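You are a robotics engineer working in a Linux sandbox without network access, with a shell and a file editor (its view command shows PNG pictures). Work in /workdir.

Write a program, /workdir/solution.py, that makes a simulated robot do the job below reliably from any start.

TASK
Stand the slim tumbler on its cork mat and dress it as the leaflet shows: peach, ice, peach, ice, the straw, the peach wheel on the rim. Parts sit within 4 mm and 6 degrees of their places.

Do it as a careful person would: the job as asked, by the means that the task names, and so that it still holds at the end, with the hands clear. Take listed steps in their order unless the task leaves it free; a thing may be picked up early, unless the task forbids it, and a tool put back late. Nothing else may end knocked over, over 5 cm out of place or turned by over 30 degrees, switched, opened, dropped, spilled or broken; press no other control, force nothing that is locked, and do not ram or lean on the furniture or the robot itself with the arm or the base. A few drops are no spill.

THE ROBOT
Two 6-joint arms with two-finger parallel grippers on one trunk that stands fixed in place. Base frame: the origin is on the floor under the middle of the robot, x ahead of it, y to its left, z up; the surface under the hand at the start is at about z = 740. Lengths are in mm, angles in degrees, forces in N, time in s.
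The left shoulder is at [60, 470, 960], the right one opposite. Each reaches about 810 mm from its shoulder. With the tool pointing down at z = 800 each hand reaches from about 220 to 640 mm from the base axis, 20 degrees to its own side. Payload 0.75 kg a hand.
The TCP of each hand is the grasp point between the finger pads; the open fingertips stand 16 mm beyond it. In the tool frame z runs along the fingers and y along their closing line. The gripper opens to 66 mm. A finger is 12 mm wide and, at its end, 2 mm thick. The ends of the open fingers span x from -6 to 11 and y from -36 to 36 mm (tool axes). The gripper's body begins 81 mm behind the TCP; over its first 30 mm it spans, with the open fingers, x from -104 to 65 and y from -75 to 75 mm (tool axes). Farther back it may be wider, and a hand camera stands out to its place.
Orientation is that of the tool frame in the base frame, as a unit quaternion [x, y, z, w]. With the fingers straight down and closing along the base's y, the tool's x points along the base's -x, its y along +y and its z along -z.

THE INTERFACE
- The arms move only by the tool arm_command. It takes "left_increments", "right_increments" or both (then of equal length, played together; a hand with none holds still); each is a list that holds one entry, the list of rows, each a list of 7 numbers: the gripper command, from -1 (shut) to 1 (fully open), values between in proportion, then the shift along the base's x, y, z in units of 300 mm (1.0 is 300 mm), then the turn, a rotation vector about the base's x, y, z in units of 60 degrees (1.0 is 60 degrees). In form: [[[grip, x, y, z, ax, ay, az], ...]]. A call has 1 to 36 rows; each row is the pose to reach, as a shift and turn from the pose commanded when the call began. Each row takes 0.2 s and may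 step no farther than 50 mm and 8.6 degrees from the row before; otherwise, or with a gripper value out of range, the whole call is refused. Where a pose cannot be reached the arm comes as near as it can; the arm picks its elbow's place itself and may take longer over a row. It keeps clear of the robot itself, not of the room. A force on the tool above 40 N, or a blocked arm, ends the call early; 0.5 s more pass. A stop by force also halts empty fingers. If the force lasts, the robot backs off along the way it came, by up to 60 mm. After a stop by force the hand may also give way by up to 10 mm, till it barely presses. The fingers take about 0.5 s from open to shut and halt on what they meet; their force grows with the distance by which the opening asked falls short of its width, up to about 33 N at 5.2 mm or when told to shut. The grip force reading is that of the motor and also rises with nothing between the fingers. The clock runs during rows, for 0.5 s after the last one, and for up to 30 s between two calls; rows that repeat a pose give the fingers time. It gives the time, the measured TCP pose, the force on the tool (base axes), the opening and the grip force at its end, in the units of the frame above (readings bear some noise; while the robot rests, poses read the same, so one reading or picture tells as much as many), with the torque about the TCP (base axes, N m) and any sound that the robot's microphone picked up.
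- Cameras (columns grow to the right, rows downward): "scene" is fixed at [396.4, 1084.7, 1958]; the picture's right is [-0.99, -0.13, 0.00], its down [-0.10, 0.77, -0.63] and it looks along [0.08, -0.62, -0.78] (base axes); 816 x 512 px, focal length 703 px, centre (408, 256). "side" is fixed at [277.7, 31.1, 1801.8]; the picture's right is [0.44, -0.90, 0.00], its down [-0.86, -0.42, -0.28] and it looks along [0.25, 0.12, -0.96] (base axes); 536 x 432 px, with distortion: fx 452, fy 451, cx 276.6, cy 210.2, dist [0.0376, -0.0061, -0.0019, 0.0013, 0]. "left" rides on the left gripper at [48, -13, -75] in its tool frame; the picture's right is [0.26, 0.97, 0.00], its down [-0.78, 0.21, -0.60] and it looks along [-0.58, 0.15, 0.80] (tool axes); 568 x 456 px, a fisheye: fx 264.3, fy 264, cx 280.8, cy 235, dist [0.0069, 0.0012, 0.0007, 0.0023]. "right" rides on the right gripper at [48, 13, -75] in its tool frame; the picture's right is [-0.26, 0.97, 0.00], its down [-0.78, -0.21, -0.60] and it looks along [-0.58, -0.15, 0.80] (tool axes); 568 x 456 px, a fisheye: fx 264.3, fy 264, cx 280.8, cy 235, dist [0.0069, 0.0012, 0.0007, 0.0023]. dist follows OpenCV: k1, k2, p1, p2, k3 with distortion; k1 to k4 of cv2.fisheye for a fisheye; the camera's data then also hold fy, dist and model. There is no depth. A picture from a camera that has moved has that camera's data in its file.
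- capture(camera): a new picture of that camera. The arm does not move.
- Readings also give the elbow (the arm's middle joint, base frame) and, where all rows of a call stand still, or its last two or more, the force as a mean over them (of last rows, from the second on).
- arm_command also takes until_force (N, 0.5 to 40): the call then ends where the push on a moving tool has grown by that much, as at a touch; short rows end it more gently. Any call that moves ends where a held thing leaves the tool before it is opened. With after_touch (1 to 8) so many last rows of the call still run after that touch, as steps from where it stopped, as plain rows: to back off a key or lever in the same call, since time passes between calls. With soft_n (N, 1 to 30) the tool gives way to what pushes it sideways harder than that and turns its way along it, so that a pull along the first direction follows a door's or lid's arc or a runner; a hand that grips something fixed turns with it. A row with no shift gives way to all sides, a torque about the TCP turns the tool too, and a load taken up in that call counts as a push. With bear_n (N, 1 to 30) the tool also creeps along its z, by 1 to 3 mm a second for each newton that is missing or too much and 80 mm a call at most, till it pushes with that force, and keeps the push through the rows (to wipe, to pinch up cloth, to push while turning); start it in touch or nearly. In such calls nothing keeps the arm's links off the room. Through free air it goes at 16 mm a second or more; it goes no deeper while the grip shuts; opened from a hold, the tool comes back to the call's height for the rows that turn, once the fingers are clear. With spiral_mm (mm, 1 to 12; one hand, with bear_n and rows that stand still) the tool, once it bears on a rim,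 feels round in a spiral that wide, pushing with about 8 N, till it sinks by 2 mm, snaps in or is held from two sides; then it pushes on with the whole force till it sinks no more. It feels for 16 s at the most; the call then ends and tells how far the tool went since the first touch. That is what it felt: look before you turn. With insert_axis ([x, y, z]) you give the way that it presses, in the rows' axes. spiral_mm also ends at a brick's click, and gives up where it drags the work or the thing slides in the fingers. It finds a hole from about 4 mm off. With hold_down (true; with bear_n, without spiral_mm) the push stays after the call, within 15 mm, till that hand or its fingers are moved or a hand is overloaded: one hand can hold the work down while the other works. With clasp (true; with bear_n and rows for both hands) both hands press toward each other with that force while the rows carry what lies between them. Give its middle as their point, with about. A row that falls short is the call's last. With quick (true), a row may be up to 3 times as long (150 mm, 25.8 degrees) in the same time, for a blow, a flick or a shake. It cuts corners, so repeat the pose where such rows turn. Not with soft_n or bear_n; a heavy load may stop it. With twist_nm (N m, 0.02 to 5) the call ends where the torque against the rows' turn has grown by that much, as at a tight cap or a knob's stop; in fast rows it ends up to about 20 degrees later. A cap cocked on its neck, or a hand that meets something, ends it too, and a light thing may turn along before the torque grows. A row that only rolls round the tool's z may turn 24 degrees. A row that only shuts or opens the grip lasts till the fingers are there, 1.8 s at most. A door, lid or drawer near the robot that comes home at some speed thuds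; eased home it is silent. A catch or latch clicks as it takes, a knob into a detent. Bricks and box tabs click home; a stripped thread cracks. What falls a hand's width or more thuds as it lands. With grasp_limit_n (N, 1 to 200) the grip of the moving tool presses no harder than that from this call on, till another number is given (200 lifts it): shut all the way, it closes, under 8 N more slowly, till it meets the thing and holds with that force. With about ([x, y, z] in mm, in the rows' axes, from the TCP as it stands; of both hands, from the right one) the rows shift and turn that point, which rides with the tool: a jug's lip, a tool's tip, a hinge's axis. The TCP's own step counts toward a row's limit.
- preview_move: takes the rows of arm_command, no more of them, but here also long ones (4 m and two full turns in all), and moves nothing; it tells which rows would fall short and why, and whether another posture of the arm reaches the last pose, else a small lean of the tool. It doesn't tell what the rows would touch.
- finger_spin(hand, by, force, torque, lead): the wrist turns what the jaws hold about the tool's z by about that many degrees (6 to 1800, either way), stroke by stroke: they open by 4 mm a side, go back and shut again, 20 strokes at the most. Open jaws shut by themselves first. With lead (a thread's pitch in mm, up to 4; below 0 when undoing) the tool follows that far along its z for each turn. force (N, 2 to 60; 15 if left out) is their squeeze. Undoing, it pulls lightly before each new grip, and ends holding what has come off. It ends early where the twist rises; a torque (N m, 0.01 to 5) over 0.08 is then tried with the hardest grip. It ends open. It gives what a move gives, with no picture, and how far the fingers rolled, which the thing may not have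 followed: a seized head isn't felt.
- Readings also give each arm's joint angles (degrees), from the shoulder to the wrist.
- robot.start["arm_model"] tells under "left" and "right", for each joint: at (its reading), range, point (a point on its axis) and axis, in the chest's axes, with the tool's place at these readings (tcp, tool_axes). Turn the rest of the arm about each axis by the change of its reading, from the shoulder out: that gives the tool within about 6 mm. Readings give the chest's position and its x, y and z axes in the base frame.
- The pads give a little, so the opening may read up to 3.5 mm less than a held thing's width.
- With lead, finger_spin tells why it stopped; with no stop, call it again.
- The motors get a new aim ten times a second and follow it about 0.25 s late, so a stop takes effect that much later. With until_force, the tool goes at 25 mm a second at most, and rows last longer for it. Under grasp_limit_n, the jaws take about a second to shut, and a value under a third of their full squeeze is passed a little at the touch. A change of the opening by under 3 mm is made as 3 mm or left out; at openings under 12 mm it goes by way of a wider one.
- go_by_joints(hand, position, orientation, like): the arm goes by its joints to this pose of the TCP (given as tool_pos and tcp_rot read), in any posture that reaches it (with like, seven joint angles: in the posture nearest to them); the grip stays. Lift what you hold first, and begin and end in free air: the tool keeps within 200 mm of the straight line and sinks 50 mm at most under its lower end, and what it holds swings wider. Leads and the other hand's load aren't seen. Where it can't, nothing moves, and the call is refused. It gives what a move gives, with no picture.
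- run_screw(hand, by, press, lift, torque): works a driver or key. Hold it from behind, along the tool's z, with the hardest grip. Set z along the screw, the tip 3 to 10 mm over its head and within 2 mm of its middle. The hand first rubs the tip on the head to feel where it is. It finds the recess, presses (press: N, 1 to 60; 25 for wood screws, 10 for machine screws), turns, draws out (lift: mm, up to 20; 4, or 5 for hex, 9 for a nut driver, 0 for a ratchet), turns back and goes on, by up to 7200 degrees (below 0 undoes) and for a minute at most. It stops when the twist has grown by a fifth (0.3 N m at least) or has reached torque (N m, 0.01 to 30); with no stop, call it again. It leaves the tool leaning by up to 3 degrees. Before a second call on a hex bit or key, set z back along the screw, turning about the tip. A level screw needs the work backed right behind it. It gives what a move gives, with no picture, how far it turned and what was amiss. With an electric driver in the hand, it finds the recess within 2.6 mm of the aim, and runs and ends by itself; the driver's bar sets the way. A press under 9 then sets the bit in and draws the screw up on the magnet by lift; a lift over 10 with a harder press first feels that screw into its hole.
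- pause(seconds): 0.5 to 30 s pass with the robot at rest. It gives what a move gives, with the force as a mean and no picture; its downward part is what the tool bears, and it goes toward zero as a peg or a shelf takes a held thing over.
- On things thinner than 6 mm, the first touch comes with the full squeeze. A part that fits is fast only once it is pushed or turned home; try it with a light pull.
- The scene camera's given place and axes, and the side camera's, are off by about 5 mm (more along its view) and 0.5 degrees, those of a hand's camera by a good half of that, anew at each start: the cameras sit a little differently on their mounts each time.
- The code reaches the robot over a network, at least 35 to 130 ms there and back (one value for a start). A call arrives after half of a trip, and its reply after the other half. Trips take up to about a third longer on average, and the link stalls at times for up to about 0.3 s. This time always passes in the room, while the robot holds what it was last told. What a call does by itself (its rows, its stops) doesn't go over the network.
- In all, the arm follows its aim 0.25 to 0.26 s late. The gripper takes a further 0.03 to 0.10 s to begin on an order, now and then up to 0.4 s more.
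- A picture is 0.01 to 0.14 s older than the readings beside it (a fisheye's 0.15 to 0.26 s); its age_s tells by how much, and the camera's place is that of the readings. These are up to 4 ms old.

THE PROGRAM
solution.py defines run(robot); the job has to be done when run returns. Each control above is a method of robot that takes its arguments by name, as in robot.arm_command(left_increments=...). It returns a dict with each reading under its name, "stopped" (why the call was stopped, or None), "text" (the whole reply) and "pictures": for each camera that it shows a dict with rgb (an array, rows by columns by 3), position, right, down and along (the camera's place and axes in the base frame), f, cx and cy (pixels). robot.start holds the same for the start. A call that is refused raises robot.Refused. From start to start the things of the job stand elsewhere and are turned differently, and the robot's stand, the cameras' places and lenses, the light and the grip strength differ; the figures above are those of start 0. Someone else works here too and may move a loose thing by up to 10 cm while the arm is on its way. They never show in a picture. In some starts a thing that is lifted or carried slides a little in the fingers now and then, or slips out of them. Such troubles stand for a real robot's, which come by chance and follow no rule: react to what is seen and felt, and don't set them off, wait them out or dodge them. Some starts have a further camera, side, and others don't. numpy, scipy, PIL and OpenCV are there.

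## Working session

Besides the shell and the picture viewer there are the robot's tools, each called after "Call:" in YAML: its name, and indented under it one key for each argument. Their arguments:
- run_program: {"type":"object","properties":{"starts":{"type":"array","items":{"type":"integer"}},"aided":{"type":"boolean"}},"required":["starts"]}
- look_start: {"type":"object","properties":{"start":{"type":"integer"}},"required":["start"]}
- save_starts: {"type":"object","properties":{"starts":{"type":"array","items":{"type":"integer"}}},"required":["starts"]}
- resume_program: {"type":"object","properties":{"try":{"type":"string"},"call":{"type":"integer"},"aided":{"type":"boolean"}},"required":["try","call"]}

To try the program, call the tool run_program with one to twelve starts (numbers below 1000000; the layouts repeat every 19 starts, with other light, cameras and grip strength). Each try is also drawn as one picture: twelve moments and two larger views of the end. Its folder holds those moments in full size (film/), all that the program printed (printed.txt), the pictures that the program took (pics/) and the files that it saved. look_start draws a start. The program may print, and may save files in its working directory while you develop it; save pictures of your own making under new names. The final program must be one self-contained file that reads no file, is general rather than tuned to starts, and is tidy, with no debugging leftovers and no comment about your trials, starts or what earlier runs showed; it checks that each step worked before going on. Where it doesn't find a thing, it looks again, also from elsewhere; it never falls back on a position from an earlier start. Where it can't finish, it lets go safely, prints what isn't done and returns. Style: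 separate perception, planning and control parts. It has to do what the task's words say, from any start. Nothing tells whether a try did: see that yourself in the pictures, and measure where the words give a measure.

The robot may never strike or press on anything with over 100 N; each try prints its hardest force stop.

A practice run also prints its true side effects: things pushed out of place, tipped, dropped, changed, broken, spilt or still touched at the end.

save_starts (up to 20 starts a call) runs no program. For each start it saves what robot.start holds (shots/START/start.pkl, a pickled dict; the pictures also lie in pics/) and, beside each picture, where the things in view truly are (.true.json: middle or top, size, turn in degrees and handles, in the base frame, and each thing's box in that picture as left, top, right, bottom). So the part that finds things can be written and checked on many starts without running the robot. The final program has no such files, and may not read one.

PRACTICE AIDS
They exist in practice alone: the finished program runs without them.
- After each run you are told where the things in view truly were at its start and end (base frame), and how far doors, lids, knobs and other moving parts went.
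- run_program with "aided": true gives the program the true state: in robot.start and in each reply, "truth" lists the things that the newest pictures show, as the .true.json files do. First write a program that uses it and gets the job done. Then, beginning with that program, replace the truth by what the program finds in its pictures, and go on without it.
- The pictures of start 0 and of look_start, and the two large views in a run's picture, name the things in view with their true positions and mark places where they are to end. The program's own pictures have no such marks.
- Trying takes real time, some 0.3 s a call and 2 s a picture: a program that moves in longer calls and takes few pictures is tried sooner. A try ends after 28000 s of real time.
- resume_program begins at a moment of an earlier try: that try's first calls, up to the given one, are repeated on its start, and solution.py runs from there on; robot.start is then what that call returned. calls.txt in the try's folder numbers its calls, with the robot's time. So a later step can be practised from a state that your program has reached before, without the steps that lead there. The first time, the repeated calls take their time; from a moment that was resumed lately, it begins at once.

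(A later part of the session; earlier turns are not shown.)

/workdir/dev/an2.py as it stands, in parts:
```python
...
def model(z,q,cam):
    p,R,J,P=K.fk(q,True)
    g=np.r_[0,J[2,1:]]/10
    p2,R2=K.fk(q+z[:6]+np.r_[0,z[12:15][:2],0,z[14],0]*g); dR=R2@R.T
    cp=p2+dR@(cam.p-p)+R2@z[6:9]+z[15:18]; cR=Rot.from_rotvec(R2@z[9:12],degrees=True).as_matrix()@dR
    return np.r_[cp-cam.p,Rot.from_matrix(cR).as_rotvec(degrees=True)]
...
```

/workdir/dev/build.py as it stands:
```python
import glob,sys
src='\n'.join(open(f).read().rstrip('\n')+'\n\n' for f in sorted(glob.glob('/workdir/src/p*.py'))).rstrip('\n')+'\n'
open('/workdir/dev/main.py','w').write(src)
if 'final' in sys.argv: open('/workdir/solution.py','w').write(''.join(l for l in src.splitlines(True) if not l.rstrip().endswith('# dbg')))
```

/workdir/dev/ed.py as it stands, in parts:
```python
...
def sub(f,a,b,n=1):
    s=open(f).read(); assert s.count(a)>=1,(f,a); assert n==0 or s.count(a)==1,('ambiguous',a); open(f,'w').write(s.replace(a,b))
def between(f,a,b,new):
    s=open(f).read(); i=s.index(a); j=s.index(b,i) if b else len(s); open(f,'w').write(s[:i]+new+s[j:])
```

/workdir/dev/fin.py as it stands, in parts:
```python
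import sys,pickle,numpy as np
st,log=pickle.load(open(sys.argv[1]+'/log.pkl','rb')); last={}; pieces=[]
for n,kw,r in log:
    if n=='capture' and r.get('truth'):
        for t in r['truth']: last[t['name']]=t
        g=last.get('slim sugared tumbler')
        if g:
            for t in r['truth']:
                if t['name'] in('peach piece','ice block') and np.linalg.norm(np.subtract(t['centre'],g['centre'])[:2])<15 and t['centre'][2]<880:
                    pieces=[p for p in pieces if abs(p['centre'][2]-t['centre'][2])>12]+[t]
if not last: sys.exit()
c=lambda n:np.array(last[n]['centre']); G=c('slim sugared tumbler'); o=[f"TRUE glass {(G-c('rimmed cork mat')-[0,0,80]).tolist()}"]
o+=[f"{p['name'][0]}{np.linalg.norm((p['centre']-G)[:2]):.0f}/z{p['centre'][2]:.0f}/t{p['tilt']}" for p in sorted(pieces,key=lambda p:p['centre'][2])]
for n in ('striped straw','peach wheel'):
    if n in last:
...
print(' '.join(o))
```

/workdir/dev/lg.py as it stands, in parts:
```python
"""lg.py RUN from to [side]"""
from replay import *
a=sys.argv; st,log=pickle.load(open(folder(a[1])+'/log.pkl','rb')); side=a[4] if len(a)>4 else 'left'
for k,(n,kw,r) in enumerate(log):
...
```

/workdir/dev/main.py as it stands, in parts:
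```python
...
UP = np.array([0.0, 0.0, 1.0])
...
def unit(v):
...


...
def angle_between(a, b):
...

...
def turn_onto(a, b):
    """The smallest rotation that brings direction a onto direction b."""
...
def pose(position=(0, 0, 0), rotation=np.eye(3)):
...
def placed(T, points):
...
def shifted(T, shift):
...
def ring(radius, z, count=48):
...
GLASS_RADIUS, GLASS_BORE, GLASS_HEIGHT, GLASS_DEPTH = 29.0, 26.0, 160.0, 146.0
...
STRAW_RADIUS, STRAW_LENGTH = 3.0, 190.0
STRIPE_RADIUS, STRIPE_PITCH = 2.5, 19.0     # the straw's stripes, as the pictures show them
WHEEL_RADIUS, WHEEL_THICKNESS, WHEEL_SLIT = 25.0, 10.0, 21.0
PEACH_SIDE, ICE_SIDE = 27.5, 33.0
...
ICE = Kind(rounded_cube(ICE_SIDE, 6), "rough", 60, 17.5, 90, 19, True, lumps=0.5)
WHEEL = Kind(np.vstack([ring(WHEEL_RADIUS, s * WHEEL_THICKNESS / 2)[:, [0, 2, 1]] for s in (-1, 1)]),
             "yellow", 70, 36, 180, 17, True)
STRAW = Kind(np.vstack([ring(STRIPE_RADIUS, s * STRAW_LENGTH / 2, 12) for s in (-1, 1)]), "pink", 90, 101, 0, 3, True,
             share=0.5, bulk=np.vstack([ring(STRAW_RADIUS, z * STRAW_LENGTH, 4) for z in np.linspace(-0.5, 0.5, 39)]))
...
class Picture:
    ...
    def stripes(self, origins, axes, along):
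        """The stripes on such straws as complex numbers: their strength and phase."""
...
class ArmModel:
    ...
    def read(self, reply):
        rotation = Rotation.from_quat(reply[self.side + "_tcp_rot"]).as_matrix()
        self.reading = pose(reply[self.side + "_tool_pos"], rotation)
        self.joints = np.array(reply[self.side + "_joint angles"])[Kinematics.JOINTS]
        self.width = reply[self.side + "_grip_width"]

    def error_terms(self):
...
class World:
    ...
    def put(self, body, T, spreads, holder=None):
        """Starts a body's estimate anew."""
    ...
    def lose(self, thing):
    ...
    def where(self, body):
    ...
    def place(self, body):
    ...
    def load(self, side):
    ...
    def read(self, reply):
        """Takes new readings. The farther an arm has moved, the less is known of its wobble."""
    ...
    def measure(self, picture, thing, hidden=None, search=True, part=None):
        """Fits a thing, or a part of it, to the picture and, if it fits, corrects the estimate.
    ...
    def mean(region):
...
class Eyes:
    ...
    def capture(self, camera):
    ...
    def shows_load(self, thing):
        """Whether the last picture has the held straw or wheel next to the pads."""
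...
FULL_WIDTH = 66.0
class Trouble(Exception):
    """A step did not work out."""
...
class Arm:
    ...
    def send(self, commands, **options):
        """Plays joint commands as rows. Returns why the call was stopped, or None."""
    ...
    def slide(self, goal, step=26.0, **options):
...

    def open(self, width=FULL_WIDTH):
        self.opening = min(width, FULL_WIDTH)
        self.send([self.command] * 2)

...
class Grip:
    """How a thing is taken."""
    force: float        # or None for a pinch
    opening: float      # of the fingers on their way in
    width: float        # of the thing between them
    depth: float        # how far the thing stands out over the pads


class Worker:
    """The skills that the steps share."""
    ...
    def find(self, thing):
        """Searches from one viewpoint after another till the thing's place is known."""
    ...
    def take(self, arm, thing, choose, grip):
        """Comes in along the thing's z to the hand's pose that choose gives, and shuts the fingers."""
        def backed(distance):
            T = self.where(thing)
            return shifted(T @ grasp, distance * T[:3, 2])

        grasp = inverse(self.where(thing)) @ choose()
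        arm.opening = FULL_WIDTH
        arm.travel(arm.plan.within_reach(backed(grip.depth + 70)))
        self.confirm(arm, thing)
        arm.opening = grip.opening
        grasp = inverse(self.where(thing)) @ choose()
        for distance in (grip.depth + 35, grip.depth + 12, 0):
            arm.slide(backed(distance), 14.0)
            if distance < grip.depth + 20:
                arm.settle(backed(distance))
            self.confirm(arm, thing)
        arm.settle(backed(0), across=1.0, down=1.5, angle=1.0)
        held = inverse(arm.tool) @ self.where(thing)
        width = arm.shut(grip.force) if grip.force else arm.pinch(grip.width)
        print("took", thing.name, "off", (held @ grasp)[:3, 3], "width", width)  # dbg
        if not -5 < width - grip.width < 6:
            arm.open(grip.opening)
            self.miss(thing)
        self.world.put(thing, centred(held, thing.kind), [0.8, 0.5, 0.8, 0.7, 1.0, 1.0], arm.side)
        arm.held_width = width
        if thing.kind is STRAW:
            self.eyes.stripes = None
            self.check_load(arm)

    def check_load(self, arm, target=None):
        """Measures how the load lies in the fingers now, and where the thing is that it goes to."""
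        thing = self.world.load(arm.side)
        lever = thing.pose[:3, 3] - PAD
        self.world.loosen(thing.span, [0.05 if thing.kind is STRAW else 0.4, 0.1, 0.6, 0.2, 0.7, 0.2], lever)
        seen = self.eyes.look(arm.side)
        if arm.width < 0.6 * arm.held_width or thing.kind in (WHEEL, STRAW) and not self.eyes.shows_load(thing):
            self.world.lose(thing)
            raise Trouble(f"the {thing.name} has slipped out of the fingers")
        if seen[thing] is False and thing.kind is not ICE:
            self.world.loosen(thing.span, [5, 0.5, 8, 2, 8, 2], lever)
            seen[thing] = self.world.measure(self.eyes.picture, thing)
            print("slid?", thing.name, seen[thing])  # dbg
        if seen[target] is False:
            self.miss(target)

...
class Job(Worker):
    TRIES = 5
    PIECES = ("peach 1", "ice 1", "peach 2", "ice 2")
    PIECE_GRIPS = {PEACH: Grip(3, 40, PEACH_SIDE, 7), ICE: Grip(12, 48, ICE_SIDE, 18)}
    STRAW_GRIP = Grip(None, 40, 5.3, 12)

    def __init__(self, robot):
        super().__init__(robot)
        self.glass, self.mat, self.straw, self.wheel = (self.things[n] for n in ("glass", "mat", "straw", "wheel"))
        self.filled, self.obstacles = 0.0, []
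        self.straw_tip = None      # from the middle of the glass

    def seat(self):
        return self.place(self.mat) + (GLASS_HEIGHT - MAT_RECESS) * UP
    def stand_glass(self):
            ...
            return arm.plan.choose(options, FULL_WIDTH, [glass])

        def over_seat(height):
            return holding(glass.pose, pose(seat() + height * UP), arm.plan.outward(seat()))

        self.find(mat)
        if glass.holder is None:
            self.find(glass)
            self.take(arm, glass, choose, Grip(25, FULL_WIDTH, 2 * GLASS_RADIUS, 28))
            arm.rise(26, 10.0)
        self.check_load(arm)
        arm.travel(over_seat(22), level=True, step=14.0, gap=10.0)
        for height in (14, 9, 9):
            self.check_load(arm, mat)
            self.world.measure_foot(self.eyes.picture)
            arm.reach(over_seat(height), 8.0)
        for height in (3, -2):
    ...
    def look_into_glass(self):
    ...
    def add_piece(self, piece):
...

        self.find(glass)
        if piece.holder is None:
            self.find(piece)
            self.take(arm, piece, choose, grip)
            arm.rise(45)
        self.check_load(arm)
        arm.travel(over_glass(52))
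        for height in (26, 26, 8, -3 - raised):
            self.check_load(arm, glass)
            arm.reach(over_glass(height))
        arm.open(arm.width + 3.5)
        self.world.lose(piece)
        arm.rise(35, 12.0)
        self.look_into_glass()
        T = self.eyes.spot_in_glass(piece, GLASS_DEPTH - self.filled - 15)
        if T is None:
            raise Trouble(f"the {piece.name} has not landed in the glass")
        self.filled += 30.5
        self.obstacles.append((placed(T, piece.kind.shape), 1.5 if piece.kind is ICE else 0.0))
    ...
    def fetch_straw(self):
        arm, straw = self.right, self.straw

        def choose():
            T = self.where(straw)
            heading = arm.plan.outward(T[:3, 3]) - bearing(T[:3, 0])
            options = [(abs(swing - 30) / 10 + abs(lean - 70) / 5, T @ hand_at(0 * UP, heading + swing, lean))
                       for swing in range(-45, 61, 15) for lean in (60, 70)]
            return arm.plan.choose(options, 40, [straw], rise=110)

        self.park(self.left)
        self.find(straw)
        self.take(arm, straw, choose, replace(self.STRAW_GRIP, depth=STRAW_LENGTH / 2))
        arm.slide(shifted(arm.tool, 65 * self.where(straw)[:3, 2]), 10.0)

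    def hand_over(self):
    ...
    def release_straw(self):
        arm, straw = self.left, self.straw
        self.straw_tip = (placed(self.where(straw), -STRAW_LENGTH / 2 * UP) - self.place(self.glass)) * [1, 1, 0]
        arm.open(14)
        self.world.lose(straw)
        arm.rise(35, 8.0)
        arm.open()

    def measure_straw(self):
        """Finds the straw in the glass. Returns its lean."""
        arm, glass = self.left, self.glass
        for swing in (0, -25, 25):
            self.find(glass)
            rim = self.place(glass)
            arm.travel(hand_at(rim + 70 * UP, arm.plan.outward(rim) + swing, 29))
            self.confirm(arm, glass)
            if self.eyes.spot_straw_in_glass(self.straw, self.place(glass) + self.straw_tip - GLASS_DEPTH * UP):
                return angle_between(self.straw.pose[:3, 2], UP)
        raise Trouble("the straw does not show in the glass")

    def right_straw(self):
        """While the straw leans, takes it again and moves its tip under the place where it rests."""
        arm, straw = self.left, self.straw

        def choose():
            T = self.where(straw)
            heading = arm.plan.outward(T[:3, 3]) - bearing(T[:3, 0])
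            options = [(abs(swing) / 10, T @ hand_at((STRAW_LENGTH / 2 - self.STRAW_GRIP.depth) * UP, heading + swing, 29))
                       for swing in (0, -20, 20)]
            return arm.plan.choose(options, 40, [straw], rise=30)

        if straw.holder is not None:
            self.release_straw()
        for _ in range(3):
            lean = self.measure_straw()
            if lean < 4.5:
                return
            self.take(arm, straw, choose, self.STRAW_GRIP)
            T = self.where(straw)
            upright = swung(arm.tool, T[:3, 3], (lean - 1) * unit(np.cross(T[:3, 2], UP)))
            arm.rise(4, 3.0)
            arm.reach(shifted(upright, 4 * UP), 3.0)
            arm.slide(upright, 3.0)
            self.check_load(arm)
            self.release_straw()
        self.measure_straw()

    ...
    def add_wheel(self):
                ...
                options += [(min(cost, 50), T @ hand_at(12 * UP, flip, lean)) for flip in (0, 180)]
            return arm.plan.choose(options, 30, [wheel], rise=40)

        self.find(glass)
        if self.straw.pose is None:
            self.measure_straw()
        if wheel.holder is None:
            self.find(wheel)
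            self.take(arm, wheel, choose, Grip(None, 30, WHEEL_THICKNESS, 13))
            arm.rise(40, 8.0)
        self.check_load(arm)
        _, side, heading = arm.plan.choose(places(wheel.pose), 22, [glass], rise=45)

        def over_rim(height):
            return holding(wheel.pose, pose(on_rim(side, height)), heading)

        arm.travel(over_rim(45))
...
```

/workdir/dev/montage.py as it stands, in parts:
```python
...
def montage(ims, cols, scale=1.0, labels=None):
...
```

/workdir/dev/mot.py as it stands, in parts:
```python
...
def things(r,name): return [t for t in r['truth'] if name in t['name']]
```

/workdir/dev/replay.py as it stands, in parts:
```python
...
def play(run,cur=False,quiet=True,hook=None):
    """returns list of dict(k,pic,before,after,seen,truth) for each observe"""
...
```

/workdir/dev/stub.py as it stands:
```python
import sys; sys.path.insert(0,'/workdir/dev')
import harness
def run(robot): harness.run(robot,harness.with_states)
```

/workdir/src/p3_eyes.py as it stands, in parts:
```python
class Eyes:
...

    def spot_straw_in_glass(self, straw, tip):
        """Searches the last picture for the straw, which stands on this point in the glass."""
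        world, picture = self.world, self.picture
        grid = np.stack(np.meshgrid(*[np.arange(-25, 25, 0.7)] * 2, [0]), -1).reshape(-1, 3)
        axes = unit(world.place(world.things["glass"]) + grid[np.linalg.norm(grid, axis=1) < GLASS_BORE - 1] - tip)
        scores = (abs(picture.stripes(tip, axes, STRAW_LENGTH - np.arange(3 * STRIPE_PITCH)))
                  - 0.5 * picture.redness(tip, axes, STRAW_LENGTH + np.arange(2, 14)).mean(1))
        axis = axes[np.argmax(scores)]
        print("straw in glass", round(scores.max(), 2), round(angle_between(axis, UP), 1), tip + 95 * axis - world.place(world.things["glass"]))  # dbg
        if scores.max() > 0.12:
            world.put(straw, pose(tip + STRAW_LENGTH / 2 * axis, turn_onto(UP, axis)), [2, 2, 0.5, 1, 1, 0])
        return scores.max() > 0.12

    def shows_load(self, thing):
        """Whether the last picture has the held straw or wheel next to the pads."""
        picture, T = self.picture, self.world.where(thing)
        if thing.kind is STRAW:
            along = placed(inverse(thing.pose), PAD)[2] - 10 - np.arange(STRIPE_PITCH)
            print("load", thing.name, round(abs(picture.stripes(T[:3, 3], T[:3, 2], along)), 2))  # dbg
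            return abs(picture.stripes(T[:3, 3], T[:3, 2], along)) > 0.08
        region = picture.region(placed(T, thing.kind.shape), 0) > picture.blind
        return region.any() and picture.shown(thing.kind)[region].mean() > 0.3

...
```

```bash
cd /workdir; python dev/lg.py 28/1 95 100 left; python dev/lg.py 28/4 110 115 left; cat > solution.py <<'F'
import numpy as np
def run(robot):
    w=robot.start['left_grip_width']; g=(w+11)/33-1
    r=robot.arm_command(left_increments=[[[g,0,0,0,0,0,0]]*2],grasp_limit_n=200); print(w,r['left_grip_width'],r['stopped'])
    robot.arm_command(left_increments=[[[g,0,0,k*.03,0,0,0] for k in range(1,5)]])
    T=robot.capture(camera='left')['truth']+robot.capture(camera='scene')['truth']
    print([(t['name'][:5],t['centre'],t['tilt'],t['yaw']) for t in T if abs(t['centre'][1]-245)<45 and 'mat' not in t['name']])
F
```

```text
95 capture left
96 t112.8 rows 4 open 0.0 lim None [579.9, 269.5, 921.2] F [0.8, -0.6, 3.0] w 26.5 ff 3.7 
97 t113.7 rows 2 open 0.0 lim None [578.2, 272.2, 917.6] F [12.3, -4.4, -2.9] w 26.5 ff 4.1 
98 t114.7 rows 2 open 0.0 lim None [578.1, 272.5, 920.5] F [13.1, -5.7, -2.7] w 26.5 ff 3.8 
99 t115.7 rows 2 open 30.0 lim None [578.0, 272.6, 921.0] F [12.7, -5.1, -1.5] w 30.4 ff 0.1 
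100 t117.2 rows 5 open 30.0 lim None [574.5, 272.8, 954.2] F [2.2, -1.2, -5.8] w 30.4 ff 0.1 
110 capture left
111 t128.2 rows 4 open 0.0 lim None [571.0, 243.3, 913.6] F [2.2, -1.2, 3.7] w 25.9 ff 3.2 
112 t129.2 rows 2 open 0.0 lim None [570.0, 242.7, 911.8] F [-9.7, 4.0, -0.1] w 25.9 ff 3.5 
113 t130.1 rows 2 open 0.0 lim None [571.7, 241.6, 912.5] F [-5.4, 1.9, 0.8] w 25.9 ff 3.0 
114 t131.8 rows 2 open 29.4 lim None [572.1, 241.3, 913.0] F [-9.7, 4.8, 0.3] w 28.6 ff 0.0 
115 t133.3 rows 5 open 29.4 lim None [572.2, 241.8, 946.2] F [5.5, -3.3, -4.5] w 28.6 ff 0.0 
```

Call:
resume_program:
  try: "028_start0"
  call: 89
  aided: true

```text
start 0: the program ran to its end; ended at 109 s after 4 calls; force stops 0; side effects: none; picture: runs/050_start0/film.png
truly, at the start (base frame, mm): rimmed cork mat middle [588.0, 239.0, 745.0], turned -75.0 degrees; slim sugared tumbler middle [538.0, 382.0, 820.0], turned -92.0 degrees; peach piece middle [418.0, 125.0, 764.0], turned -91.0 degrees; ice block middle [678.0, 501.0, 760.0], turned -112.0 degrees; peach piece middle [456.0, 69.0, 764.0], turned -111.0 degrees; ice block middle [647.0, 450.0, 760.0], turned -126.0 degrees; peach wheel middle [418.0, 17.0, 786.0], turned -103.0 degrees; striped straw middle [611.0, -86.0, 841.0], turned -90.0 degrees; garnish board middle [430.0, 65.0, 761.0], turned -103.0 degrees
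truly, at the end (base frame, mm): rimmed cork mat middle [588.0, 239.0, 745.0], turned -75.0 degrees; slim sugared tumbler middle [588.0, 240.0, 825.0], turned -105.0 degrees; peach piece middle [418.0, 125.0, 764.0], turned -91.0 degrees; ice block middle [678.0, 501.0, 760.0], turned -112.0 degrees; peach piece middle [592.0, 241.0, 773.0], turned -37.0 degrees; ice block middle [647.0, 450.0, 760.0], turned -126.0 degrees; peach wheel middle [418.0, 17.0, 786.0], turned -103.0 degrees; striped straw middle [611.0, -86.0, 841.0], turned -90.0 degrees; garnish board middle [430.0, 65.0, 761.0], turned -103.0 degrees; leaflet middle [874.0, 166.0, 873.0], turned -107.0 degrees; steel ice pan middle [665.0, 475.0, 746.0], turned -120.0 degrees; peach cube middle [349.0, -549.0, 753.0], turned -105.0 degrees; cocktail cherry middle [396.0, -561.0, 753.0], turned -78.0 degrees; wooden straw stand middle [609.0, -84.0, 765.0], turned -90.0 degrees; square fruit dish middle [366.0, -579.0, 746.0], turned -105.0 degrees; peach cube middle [383.0, -609.0, 753.0], turned -87.0 degrees
26.7 35.7 None
[('slim ', [588.0, 240.0, 825.0], 0, -105.0), ('peach', [592.0, 241.0, 773.0], 0, -37.0), ('slim ', [588.0, 240.0, 825.0], 0, -105.0), ('peach', [592.0, 241.0, 773.0], 0, -37.0)]
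```

Call:
resume_program:
  try: "028_start1"
  call: 98
  aided: true

```text
start 1: the program ran to its end; ended at 117 s after 4 calls; force stops 0; side effects: none; picture: runs/051_start1/film.png
truly, at the start (base frame, mm): rimmed cork mat middle [581.0, 267.0, 745.0], turned -120.0 degrees; slim sugared tumbler middle [449.0, 379.0, 820.0], turned -112.0 degrees; peach piece middle [429.0, 144.0, 764.0], turned -115.0 degrees; ice block middle [605.0, 595.0, 760.0], turned -78.0 degrees; peach piece middle [442.0, 78.0, 764.0], turned -135.0 degrees; ice block middle [609.0, 535.0, 760.0], turned -92.0 degrees; peach wheel middle [387.0, 45.0, 786.0], turned -127.0 degrees; striped straw middle [571.0, -100.0, 841.0], turned -68.0 degrees; garnish board middle [416.0, 85.0, 761.0], turned -127.0 degrees; wooden straw stand middle [568.0, -100.0, 765.0], turned -68.0 degrees; steel ice pan middle [610.0, 567.0, 746.0], turned -86.0 degrees
truly, at the end (base frame, mm): rimmed cork mat middle [581.0, 267.0, 745.0], turned -120.0 degrees; slim sugared tumbler middle [580.0, 266.0, 825.0], turned -121.0 degrees; peach piece middle [429.0, 144.0, 764.0], turned -115.0 degrees; ice block middle [605.0, 595.0, 760.0], turned -78.0 degrees; peach piece middle [574.0, 263.0, 773.0], turned 87.0 degrees; ice block middle [609.0, 535.0, 760.0], turned -92.0 degrees; peach wheel middle [387.0, 45.0, 786.0], turned -127.0 degrees; striped straw middle [571.0, -100.0, 841.0], turned -68.0 degrees; garnish board middle [416.0, 85.0, 761.0], turned -127.0 degrees; leaflet middle [865.0, 167.0, 873.0], turned -109.0 degrees; peach cube middle [349.0, -549.0, 753.0], turned -105.0 degrees; cocktail cherry middle [396.0, -561.0, 753.0], turned -78.0 degrees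; steel ice pan middle [610.0, 567.0, 746.0], turned -86.0 degrees; square fruit dish middle [366.0, -579.0, 746.0], turned -105.0 degrees; peach cube middle [383.0, -609.0, 753.0], turned -87.0 degrees; wooden straw stand middle [568.0, -100.0, 765.0], turned -68.0 degrees
26.5 37.4 None
[('slim ', [580.0, 266.0, 825.0], 0, -121.0), ('peach', [574.0, 263.0, 773.0], 92, 87.0), ('slim ', [580.0, 266.0, 825.0], 0, -121.0), ('peach', [574.0, 263.0, 773.0], 92, 87.0)]
```

Call:
resume_program:
  try: "028_start4"
  call: 113
  aided: true

```text
start 4: the program ran to its end; ended at 133 s after 4 calls; force stops 0; side effects: none; picture: runs/052_start4/film.png
truly, at the start (base frame, mm): rimmed cork mat middle [574.0, 240.0, 745.0], turned -114.0 degrees; slim sugared tumbler middle [684.0, 384.0, 820.0], turned -123.0 degrees; peach piece middle [458.0, 144.0, 764.0], turned -99.0 degrees; ice block middle [592.0, 536.0, 760.0], turned -95.0 degrees; peach piece middle [489.0, 84.0, 764.0], turned -119.0 degrees; ice block middle [578.0, 479.0, 760.0], turned -109.0 degrees; peach wheel middle [444.0, 37.0, 786.0], turned -111.0 degrees; striped straw middle [574.0, -179.0, 841.0], turned -74.0 degrees; garnish board middle [462.0, 84.0, 761.0], turned -111.0 degrees; wooden straw stand middle [571.0, -178.0, 765.0], turned -74.0 degrees; steel ice pan middle [587.0, 508.0, 746.0], turned -103.0 degrees
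truly, at the end (base frame, mm): rimmed cork mat middle [574.0, 240.0, 745.0], turned -114.0 degrees; slim sugared tumbler middle [573.0, 240.0, 825.0], turned -140.0 degrees; peach piece middle [458.0, 144.0, 764.0], turned -99.0 degrees; ice block middle [592.0, 536.0, 760.0], turned -95.0 degrees; peach piece middle [574.0, 240.0, 773.0], turned -25.0 degrees; ice block middle [578.0, 479.0, 760.0], turned -109.0 degrees; peach wheel middle [444.0, 37.0, 786.0], turned -111.0 degrees; striped straw middle [574.0, -179.0, 841.0], turned -74.0 degrees; garnish board middle [462.0, 84.0, 761.0], turned -111.0 degrees; leaflet middle [872.0, 167.0, 873.0], turned -107.0 degrees; steel ice pan middle [587.0, 508.0, 746.0], turned -103.0 degrees; peach cube middle [349.0, -548.0, 753.0], turned -105.0 degrees; cocktail cherry middle [396.0, -561.0, 753.0], turned -78.0 degrees; wooden straw stand middle [571.0, -178.0, 765.0], turned -74.0 degrees; square fruit dish middle [366.0, -579.0, 746.0], turned -105.0 degrees; peach cube middle [384.0, -609.0, 753.0], turned -87.0 degrees
25.9 35.8 None
[('slim ', [573.0, 240.0, 825.0], 0, -140.0), ('peach', [574.0, 240.0, 773.0], 0, -25.0), ('slim ', [573.0, 240.0, 825.0], 0, -140.0), ('peach', [574.0, 240.0, 773.0], 0, -25.0)]
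```

```bash
cd /workdir; python dev/lg.py 28/1 88 98 left; python dev/show.py 28/1 "[95,102]" 2 1.5 >/dev/null; grep -n "took\|slid" runs/028_start1/dbg.txt | head -4
```

```text
88 t105.5 rows 4 open 0.0 lim None [578.4, 271.1, 941.4] F [0.7, 0.1, 3.7] w 26.5 ff 3.9 
89 t106.4 rows 2 open 0.0 lim None [576.5, 270.6, 935.9] F [-0.4, -0.2, 3.5] w 26.5 ff 4.0 
90 t107.4 rows 2 open 0.0 lim None [576.4, 273.2, 935.3] F [-3.6, 1.9, -0.6] w 26.5 ff 4.0 
91 t108.4 rows 2 open 0.0 lim None [578.3, 273.4, 935.6] F [-8.8, 4.0, -0.3] w 26.5 ff 4.9 
92 t109.3 rows 2 open 0.0 lim None [577.6, 270.8, 935.9] F [-11.2, 4.7, -1.6] w 26.5 ff 3.8 
93 t110.3 rows 2 open 0.0 lim None [579.9, 271.5, 937.2] F [11.2, -3.9, -2.4] w 26.5 ff 3.9 
94 t111.2 rows 2 open 0.0 lim None [578.0, 272.0, 936.9] F [9.5, -3.2, -3.0] w 26.5 ff 4.2 
95 capture left
96 t112.8 rows 4 open 0.0 lim None [579.9, 269.5, 921.2] F [0.8, -0.6, 3.0] w 26.5 ff 3.7 
97 t113.7 rows 2 open 0.0 lim None [578.2, 272.2, 917.6] F [12.3, -4.4, -2.9] w 26.5 ff 4.1 
98 t114.7 rows 2 open 0.0 lim None [578.1, 272.5, 920.5] F [13.1, -5.7, -2.7] w 26.5 ff 3.8 
1:[17] took glass off [-0.1 -0.9 -0.4] width 57.1
3:[71] took peach 1 off [ 1.1 -1.3  2.1] width 26.5
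5:[119] took ice 1 off [ 0.2  0.  -0.3] width 30.7
7:[167] took peach 2 off [-0.2  0.2  0.2] width 25.8
```

View /workdir/tmp/a.png

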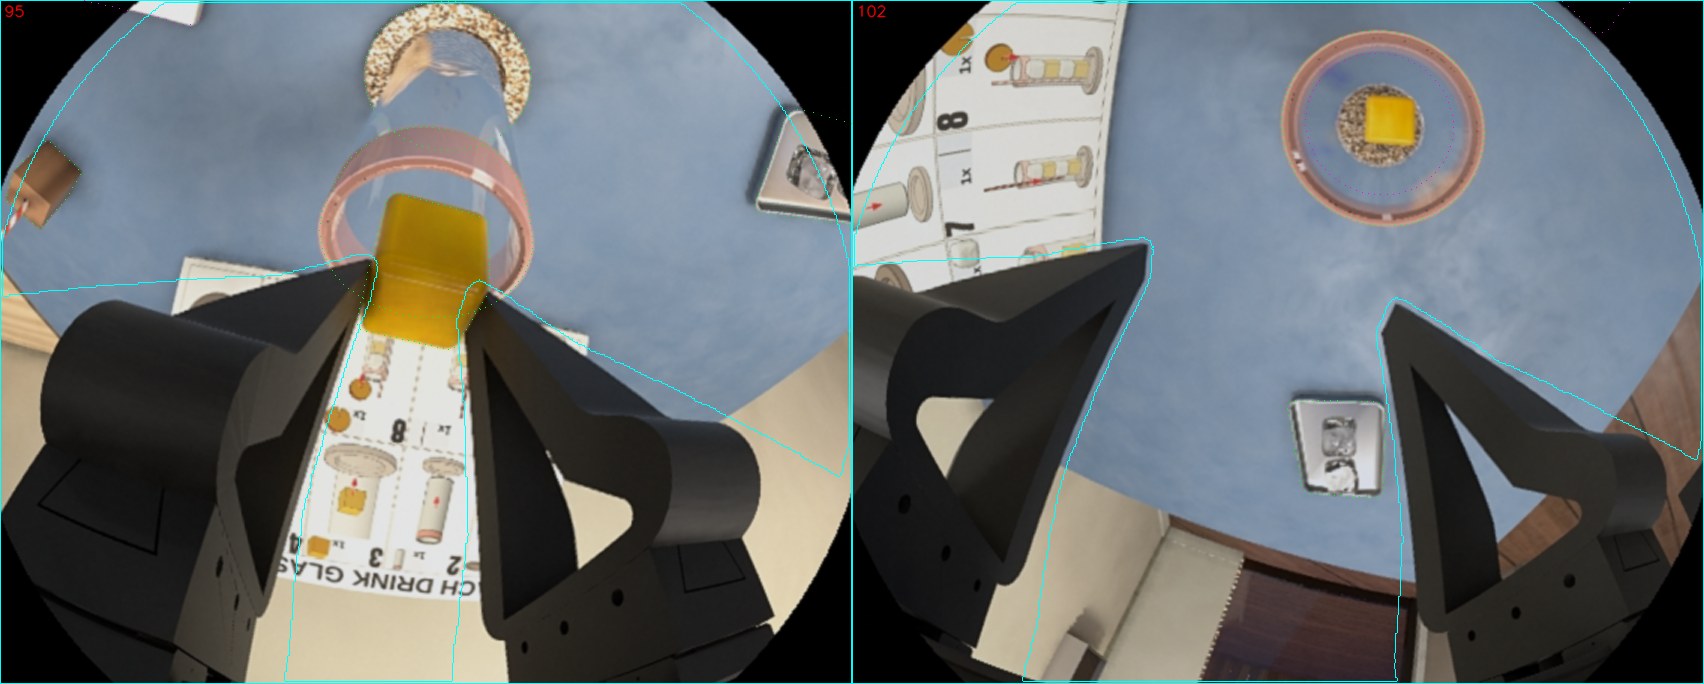

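```bash
cd /workdir; for s in 1 3 4; do grep capture runs/028_start$s/calls.txt | tail -3 | tr '\n' ' '; grep "straw in glass\|gap" runs/028_start$s/dbg.txt; done; cat dev/replay.py; cat dev/montage.py
```

```text
394 464.3 s capture 396 470.0 s capture 398 474.4 s capture [289] gap 336.0 [ 9.1  5.1 14.   7.8]
[339] straw in glass 0.3 2.9 [ 16.6 -10.8 -51.1]
371 435.2 s capture 373 441.7 s capture 375 446.1 s capture [273] gap 92.0 [6.9 7.1 4.2 2. ]
[326] straw in glass 0.26 3.2 [ -0.5  21.  -51.1]
499 601.8 s capture 501 605.1 s capture 503 609.5 s capture [326] gap 64.0 [7.6 4.8 4.4 6.8]
[371] straw in glass 0.29 8.5 [ 16.1   8.7 -52. ]
[403] straw in glass 0.21 1.3 [ 18.7   9.1 -51. ]
"""replay.py RUN [cur] : replays a run; import and use play(run) for snapshots"""
import sys; sys.path.insert(0,'/workdir/dev')
import importlib.util, pickle, copy, glob, numpy as np, traceback
class End(BaseException): pass
class Robot:
    class Refused(Exception): pass
    def __init__(s,start,log): s.start,s.log,s.k=start,log,0; s.truth=start.get('truth')
    def __getattr__(s,name):
        def call(**kw):
            if s.k>=len(s.log): raise End
            n,k0,rep=s.log[s.k]
            while name=='capture' and n!='capture':
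                if not isinstance(rep,tuple): s.world.read(rep); s.last=rep
                s.k+=1
                if s.k>=len(s.log): raise End
                n,k0,rep=s.log[s.k]
            if name!='capture' and n=='capture': return dict(s.last,stopped=None)
            if k0.get('camera')!=kw.get('camera'): print('DIVERGED at',s.k,n,name); raise End
            if name!='capture': s.last=rep
            s.k+=1
            if isinstance(rep,tuple): raise s.Refused(rep[1])
            if name=='capture': s.truth=rep.get('truth')
            return rep
        return call
def folder(run):
    a=str(run).split('/'); return glob.glob(f'/workdir/runs/{int(a[0]):03d}_'+(f'start{a[1]}' if len(a)>1 else '*'))[0]
def load(run,cur=False):
    d=folder(run)
    if cur: import main as m
    else:
        sp=importlib.util.spec_from_file_location('main',d+'/main_used.py'); m=importlib.util.module_from_spec(sp); sys.modules['main']=m; sp.loader.exec_module(m)
    return m,pickle.load(open(d+'/log.pkl','rb'))
def play(run,cur=False,quiet=True,hook=None):
    """returns list of dict(k,pic,before,after,seen,truth) for each observe"""
    m,(st,log)=load(run,cur); r=Robot(st,log); S=[]
    m.print=(lambda *a,**k:None) if quiet else (lambda *a,**k:print(f'[{r.k}]',*a,**k))
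    orig=m.World.observe
    def cp(w): return copy.deepcopy(w,{id(t.kind):t.kind for t in w.things.values()})
    def obs(w,pic,things,*a,**kw):
        b=cp(w); seen=orig(w,pic,things,*a,**kw); p=copy.copy(pic)
        S.append(dict(k=r.k,pic=p,before=b,after=cp(w),seen={t.name:v for t,v in seen.items()},truth=r.truth))
        return seen
    m.World.observe=obs; init=m.World.__init__
    def ini(w,*a): init(w,*a); r.world=w
    m.World.__init__=ini
    if hook: hook(m,r)
    try:
        import os,harness
        ns={}; src=open(folder(run)+'/solution.py').read(); ls=harness.load_state
        def ls2(*a): j=ls(*a); r.world=j.world; r.last=st; return j
        if 'def entry(' in src:
            exec(src,ns); harness.load_state=ls2; ns['print']=m.print
            try: ns['entry'](r)
            finally: harness.load_state=ls
        elif os.path.exists(folder(run)+'/resume.txt'):
            path,first,last=eval(open(folder(run)+'/resume.txt').read()); job=harness.load_state(m,r,path); r.world=job.world; r.last=st
            steps=job.steps; job.steps=lambda:steps()[first:last]; job.run()
        else: m.run(r)
    except End: pass
    except Exception as e: print('EXC',repr(e)); quiet or traceback.print_exc()
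    m.World.observe=orig; m.World.__init__=init; del m.print
    return m,S,log
import sys, cv2, numpy as np
def montage(ims, cols, scale=1.0, labels=None):
    ims=[cv2.resize(i,None,fx=scale,fy=scale,interpolation=cv2.INTER_AREA if scale<1 else cv2.INTER_CUBIC) for i in ims]
    h=max(i.shape[0] for i in ims); w=max(i.shape[1] for i in ims)
    rows=(len(ims)+cols-1)//cols
    out=np.zeros((rows*h,cols*w,3),np.uint8)
    for k,i in enumerate(ims):
        y,x=(k//cols)*h,(k%cols)*w
        out[y:y+i.shape[0],x:x+i.shape[1]]=i
        if labels: cv2.putText(out,str(labels[k]),(x+4,y+16),cv2.FONT_HERSHEY_SIMPLEX,0.5,(0,0,255),1,cv2.LINE_AA)
    return out
if __name__=='__main__':
    o,cols,scale=sys.argv[1],int(sys.argv[2]),float(sys.argv[3]); fs=sys.argv[4:]
    cv2.imwrite(o,montage([cv2.imread(f) for f in fs],cols,scale,[ '/'.join(f.split('/')[-3:]).replace('/pics','') for f in fs]))
```

```bash
cd /workdir; python - <<'F'
import pickle,cv2,numpy as np,sys
sys.path.insert(0,'dev')
from montage import montage
ims=[];lab=[]
for s,ks in ((1,(236,339,396)),(3,(228,326,373)),(4,(257,403,501))):
    st,log=pickle.load(open(f'runs/028_start{s}/log.pkl','rb'))
    for j,k in enumerate(ks):
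        im=log[k-1][2]['pictures']['left']['rgb'][...,::-1]
        x0,y0,n=((265,0,190),(170,40,240),(265,0,190))[j]
        ims.append(cv2.resize(im[y0:y0+n,x0:x0+n],(440,440),interpolation=cv2.INTER_CUBIC)); lab.append(f'{s}/{k}')
cv2.imwrite('tmp/a.png',montage(ims,3,1,lab))
F
```

```text
(no output)
```

View /workdir/tmp/a.png

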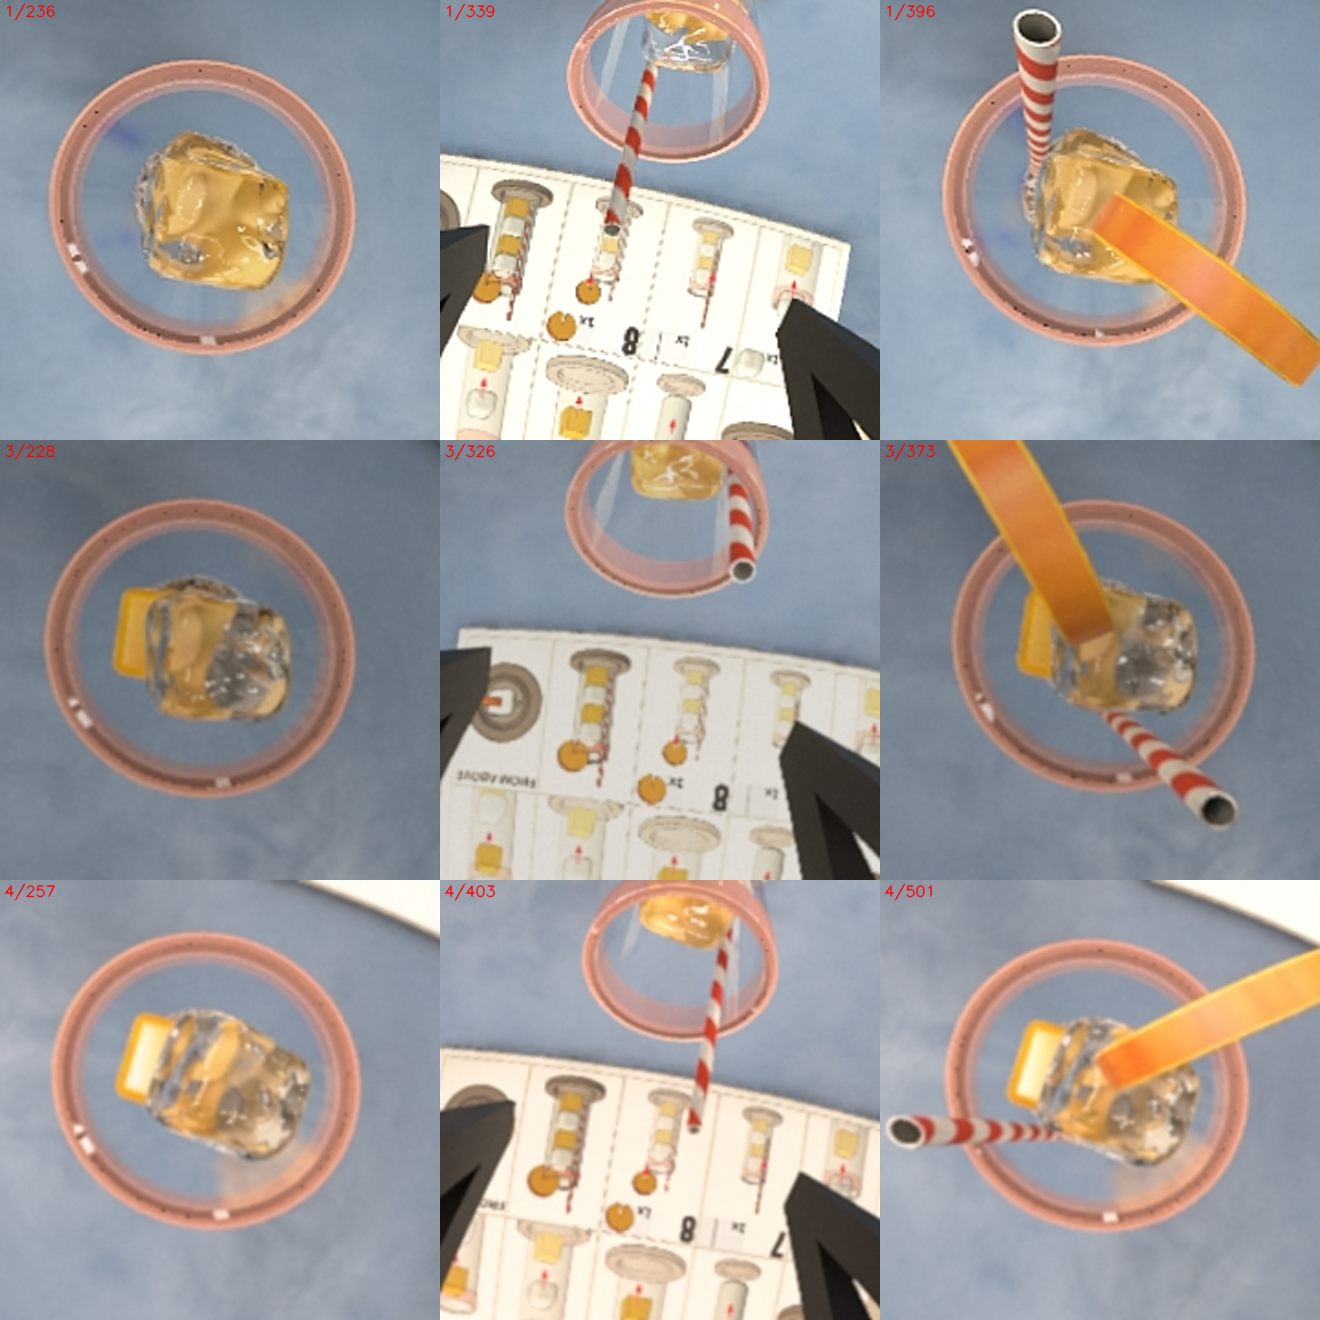

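```bash
cd /workdir; cat dev/ed.py; cat > /tmp/e.py <<'F'
import sys; sys.path.insert(0,'/workdir/dev')
from ed import *
sub(p2,'''        self.width = reply[self.side + "_grip_width"]
''','''        self.width, self.squeeze = reply[self.side + "_grip_width"], reply[self.side + "_finger_force"]
''')
between(p3,'    def spot_straw_in_glass','    def shows_load','''    def spot_straw_in_glass(self, straw):
        """Searches the last picture, which looks down into the glass, for the straw that stands in it."""
        rim, wall = self.world.place(self.world.things["glass"]), GLASS_BORE - STRAW_RADIUS
        ends = [(ring(low, -GLASS_DEPTH, 180), np.roll(ring(high, 0, 180), twist, axis=0))
                for low, high, twist in itertools.product((wall, wall - 3), wall - np.arange(0, 9, 2), range(-45, 46, 2))]
        tips, tops = (rim + np.vstack(points) for points in zip(*ends))
        axes = unit(tops - tips)
        along = STRAW_LENGTH - np.arange(2, 5 * STRIPE_PITCH, 2.0)
        scores = abs(self.picture.stripes(tips, axes, along))
        likely = np.argsort(-scores)[:600]
        tips, axes = tips[likely], axes[likely]
        across = unit(np.cross(axes, self.picture.eye - tips))
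        scores = np.mean([abs(self.picture.stripes(tips + k * across, axes, along)) for k in (-2.5, 0, 2.5)], 0)
        best = np.argmax(scores)
        T = pose(tips[best] + STRAW_LENGTH / 2 * axes[best], turn_onto(UP, axes[best]))
        print("straw in glass", round(scores[best], 2), round(angle_between(axes[best], UP), 1), T[:3, 3] - rim)  # dbg
        if scores[best] > 0.1:
            self.world.put(straw, T, [1.5, 1.5, 0.5, 1, 1, 0])
            self.world.measure(self.picture, straw, search=False)
            print("   refined", round(straw.fit.support, 2), round(angle_between(straw.pose[:3, 2], UP), 1), straw.pose[:3, 3] - rim)  # dbg
        return scores[best] > 0.1

''')
F
python /tmp/e.py; python dev/build.py; cat > dev/t14.py <<'F'
from replay import *
import time
np.set_printoptions(precision=1,suppress=True)
for run,k in (('28/1',396),('28/3',373),('28/4',501)):
    m0,S,log=play(run); s=[s for s in S if s['k']==k][0]
    ns=dict(m0.__dict__); src=open('/workdir/src/p3_eyes.py').read(); ns['print']=print; exec(src,ns)
    E=ns['Eyes'](None,s['after']); E.picture=s['pic']; W=s['after']; t0=time.time()
    E.spot_straw_in_glass(W.things['straw']); T={t['name']:t for t in s['truth']}
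    print('true',T['striped straw']['tilt'],np.subtract(T['striped straw']['centre'],T['slim sugared tumbler']['centre'])-[0,0,80],round(time.time()-t0,1))
F
cd dev; python t14.py
```

```text
p1,p2,p3,p4,p5,p6=[f'/workdir/src/{x}.py' for x in 'p1_geometry p2_perception p3_eyes p4_planning p5_control p6_job'.split()]
def sub(f,a,b,n=1):
    s=open(f).read(); assert s.count(a)>=1,(f,a); assert n==0 or s.count(a)==1,('ambiguous',a); open(f,'w').write(s.replace(a,b))
def between(f,a,b,new):
    s=open(f).read(); i=s.index(a); j=s.index(b,i) if b else len(s); open(f,'w').write(s[:i]+new+s[j:])
straw in glass 0.13 5.9 [ 13.2 -17.4 -51.5]
   refined 0.37 5.9 [ 13.2 -17.4 -51.5]
true 6 [ 13. -17. -52.] 2.0
straw in glass 0.13 7.6 [ -1.   21.  -51.8]
   refined 0.56 7.6 [ -0.8  21.2 -51.8]
true 7 [ -1.  21. -52.] 1.8
straw in glass 0.11 8.7 [ 16.5  12.  -52.1]
   refined 0.5 8.8 [ 17.2  12.3 -52.1]
true 9 [ 16.  13. -52.] 1.8
```

```bash
cd /workdir; cat > /tmp/e.py <<'F'
import sys; sys.path.insert(0,'/workdir/dev')
from ed import *
between(p3,'        scores = abs(self.picture.stripes(tips, axes, along))','    def shows_load','''        scores = abs(self.picture.stripes(tips, axes, along))
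        likely = np.argsort(-scores)[:600]
        tips, axes = tips[likely], axes[likely]
        across = unit(np.cross(axes, self.picture.eye - tips))
        best = np.argmax(sum(abs(self.picture.stripes(tips + k * across, axes, along)) for k in (-2.5, 0, 2.5)))
        T = pose(tips[best] + STRAW_LENGTH / 2 * axes[best], turn_onto(UP, axes[best]))
        print("straw in glass", round(scores.max(), 2), round(angle_between(axes[best], UP), 1), T[:3, 3] - rim)  # dbg
        if scores.max() > 0.12:
            self.world.put(straw, T, [1.5, 1.5, 0.5, 1, 1, 0])
        return scores.max() > 0.12

''')
F
python /tmp/e.py; cd dev; sed -i "s/for run,k in (('28\/1',396),('28\/3',373),('28\/4',501)):/for run,ks in (('28\/1',(396,236)),('28\/3',(373,228)),('28\/4',(501,257))):\n  m0,S,log=play(run)\n  for k in ks:/; s/    m0,S,log=play(run); s=/    s=/; s/    print('true'/    if 'striped straw' in T: print('true'/" t14.py; python t14.py
```

```text
straw in glass 0.19 5.9 [ 13.2 -17.4 -51.5]
true 6 [ 13. -17. -52.] 1.8
straw in glass 0.03 10.2 [ 12.2  -4.6 -52.5]
true 2 [  -9. -366.  -64.] 1.4
straw in glass 0.2 7.6 [ -1.   21.  -51.8]
true 7 [ -1.  21. -52.] 1.8
straw in glass 0.02 10.2 [  8.6  -9.8 -52.5]
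true 2 [ -65. -297.  -64.] 1.7
straw in glass 0.19 8.7 [ 16.5  12.  -52.1]
true 9 [ 16.  13. -52.] 1.5
straw in glass 0.02 10.2 [  4.2 -12.4 -52.5]
true 2 [   1. -419.  -64.] 1.2
```

```bash
cd /workdir; cat > /tmp/e.py <<'F'
import sys; sys.path.insert(0,'/workdir/dev')
from ed import *
sub(p3,'''        if scores.max() > 0.12:
            self.world.put(straw, T, [1.5, 1.5, 0.5, 1, 1, 0])
        return scores.max() > 0.12
''','''        if scores.max() > 0.08:
            self.world.put(straw, T, [1.5, 1.5, 0.5, 1, 1, 0])
        return scores.max() > 0.08
''')
between(p5,'    def open(self',None,'''    def open(self, width=FULL_WIDTH, **options):
        self.opening = min(width, FULL_WIDTH)
        self.send([self.command] * 2, **options)

    def bears(self, force):
        """Whether the fingers press harder than this. A close reading is taken again."""
        readings = [self.model.squeeze]
        while len(readings) < 3 and abs(np.mean(readings) - force) < 0.5:
            self.send([self.command])
            readings.append(self.model.squeeze)
        return np.mean(readings) > force

    def shut(self, force):
        """Shuts the fingers with this force at most."""
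        self.opening = 0.0
        self.send([self.command] * 3, grasp_limit_n=force)
        for _ in range(6):
            before = self.width
            self.send([self.command] * 2)
            if abs(self.width - before) < 0.3:
                break

    def pinch(self, widest, narrowest):
        """Closes on a thin, soft thing that shutting would crush, whatever the limit.

        The fingers land up to 1 mm off the opening asked. So they close again and again, from
        varied openings and each time a little narrower, till they press on the thing.
        """
        for count, width in enumerate(np.linspace(widest, narrowest, 32)):
            self.open(widest + 7 + 0.77 * count % 2, grasp_limit_n=200)
            self.opening = float(width)
            self.send([self.command] * 3)
            print("pinch", round(width, 2), self.width, self.model.squeeze)  # dbg
            if self.bears(0.9):
                break
''')
sub(p6,'''    force: float        # or None for a pinch
    opening: float      # of the fingers on their way in
    width: float        # of the thing between them
    depth: float        # how far the thing stands out over the pads
''','''    opening: float          # of the fingers on their way in
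    width: float            # of the thing between them
    depth: float            # how far the thing stands out over the pads
    force: float = None     # to shut the fingers with
    pinch: tuple = None     # or the range of openings to pinch with
''')
sub(p6,'''        width = arm.shut(grip.force) if grip.force else arm.pinch(grip.width)
        print("took", thing.name, "off", (held @ grasp)[:3, 3], "width", width)  # dbg
        if not -5 < width - grip.width < 6:
''','''        if grip.pinch:
            arm.pinch(*grip.pinch)
        else:
            arm.shut(grip.force)
        print("took", thing.name, "off", (held @ grasp)[:3, 3], "width", arm.width)  # dbg
        if not (-5 < arm.width - grip.width < 6 and arm.bears(0.5)):
''')
sub(p6,"        arm.held_width = width\n","        arm.held_width = arm.width\n")
sub(p6,'''        if arm.width < 0.6 * arm.held_width or thing.kind in (WHEEL, STRAW) and not self.eyes.shows_load(thing):
''','''        if (arm.width < 0.6 * arm.held_width
                or thing.kind in (WHEEL, STRAW) and not (self.eyes.shows_load(thing) and arm.bears(0.25))):
''')
sub(p6,"Grip(3, 40, PEACH_SIDE, 7), ICE: Grip(12, 48, ICE_SIDE, 18)}","Grip(40, PEACH_SIDE, 11, force=3), ICE: Grip(48, ICE_SIDE, 18, force=12)}")
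sub(p6,"    STRAW_GRIP = Grip(None, 40, 5.3, 12)\n","""    GLASS_GRIP = Grip(FULL_WIDTH, 2 * GLASS_RADIUS, 28, force=25)
    STRAW_GRIP = Grip(40, 2 * STRAW_RADIUS, 12, pinch=(5.9, 5.5))
    WHEEL_GRIP = Grip(30, WHEEL_THICKNESS, 13, pinch=(9.6, 7.8))
""")
sub(p6,"Grip(25, FULL_WIDTH, 2 * GLASS_RADIUS, 28))","self.GLASS_GRIP)")
sub(p6,"Grip(None, 30, WHEEL_THICKNESS, 13))","self.WHEEL_GRIP)")
sub(p6,"        self.straw_tip = None      # from the middle of the glass\n","")
sub(p6,"for height in (26, 26, 8, -3 - raised):","for height in (26, 26, 10, 2.5 - raised):")
sub(p6,"arm.open(arm.width + 3.5)","arm.open(grip.width + 9)")
sub(p6,'''        arm.slide(shifted(arm.tool, 65 * self.where(straw)[:3, 2]), 10.0)
''','''        for _ in range(3):
            arm.slide(shifted(arm.tool, 24 * self.where(straw)[:3, 2]), 8.0)
            self.check_load(arm)
''')
sub(p6,'''        self.straw_tip = (placed(self.where(straw), -STRAW_LENGTH / 2 * UP) - self.place(self.glass)) * [1, 1, 0]
''','')
between(p6,'    def measure_straw','    def right_straw','''    def measure_straw(self):
        """Finds the straw in the glass. Returns its lean."""
        self.find(self.glass)
        self.world.lose(self.straw)
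        self.look_into_glass()
        if not self.eyes.spot_straw_in_glass(self.straw):
            raise Trouble("the straw does not show in the glass")
        return angle_between(self.straw.pose[:3, 2], UP)

''')
F
python /tmp/e.py; python dev/build.py; cp dev/stub.py solution.py; cat > dev/sm.sh <<'F'
#!/bin/bash
# summary of runs
for d in /workdir/runs/$1_*; do echo "== $(basename $d) pinches: $(grep "pinch\|took" $d/dbg.txt | awk '/pinch/{n++} /took/{if(n)printf "%d ",n; n=0}')"; grep -v "  straw \|load\|  wheel\|pinch\|Trying\|took\|in glass [pi]\|slid?\|gap" $d/dbg.txt | cut -c1-90 | sed 's/array//; s/  */ /g' | tr '\n' ';'; echo; python /workdir/dev/fin.py $d; done
F
```

```text
(no output)
```

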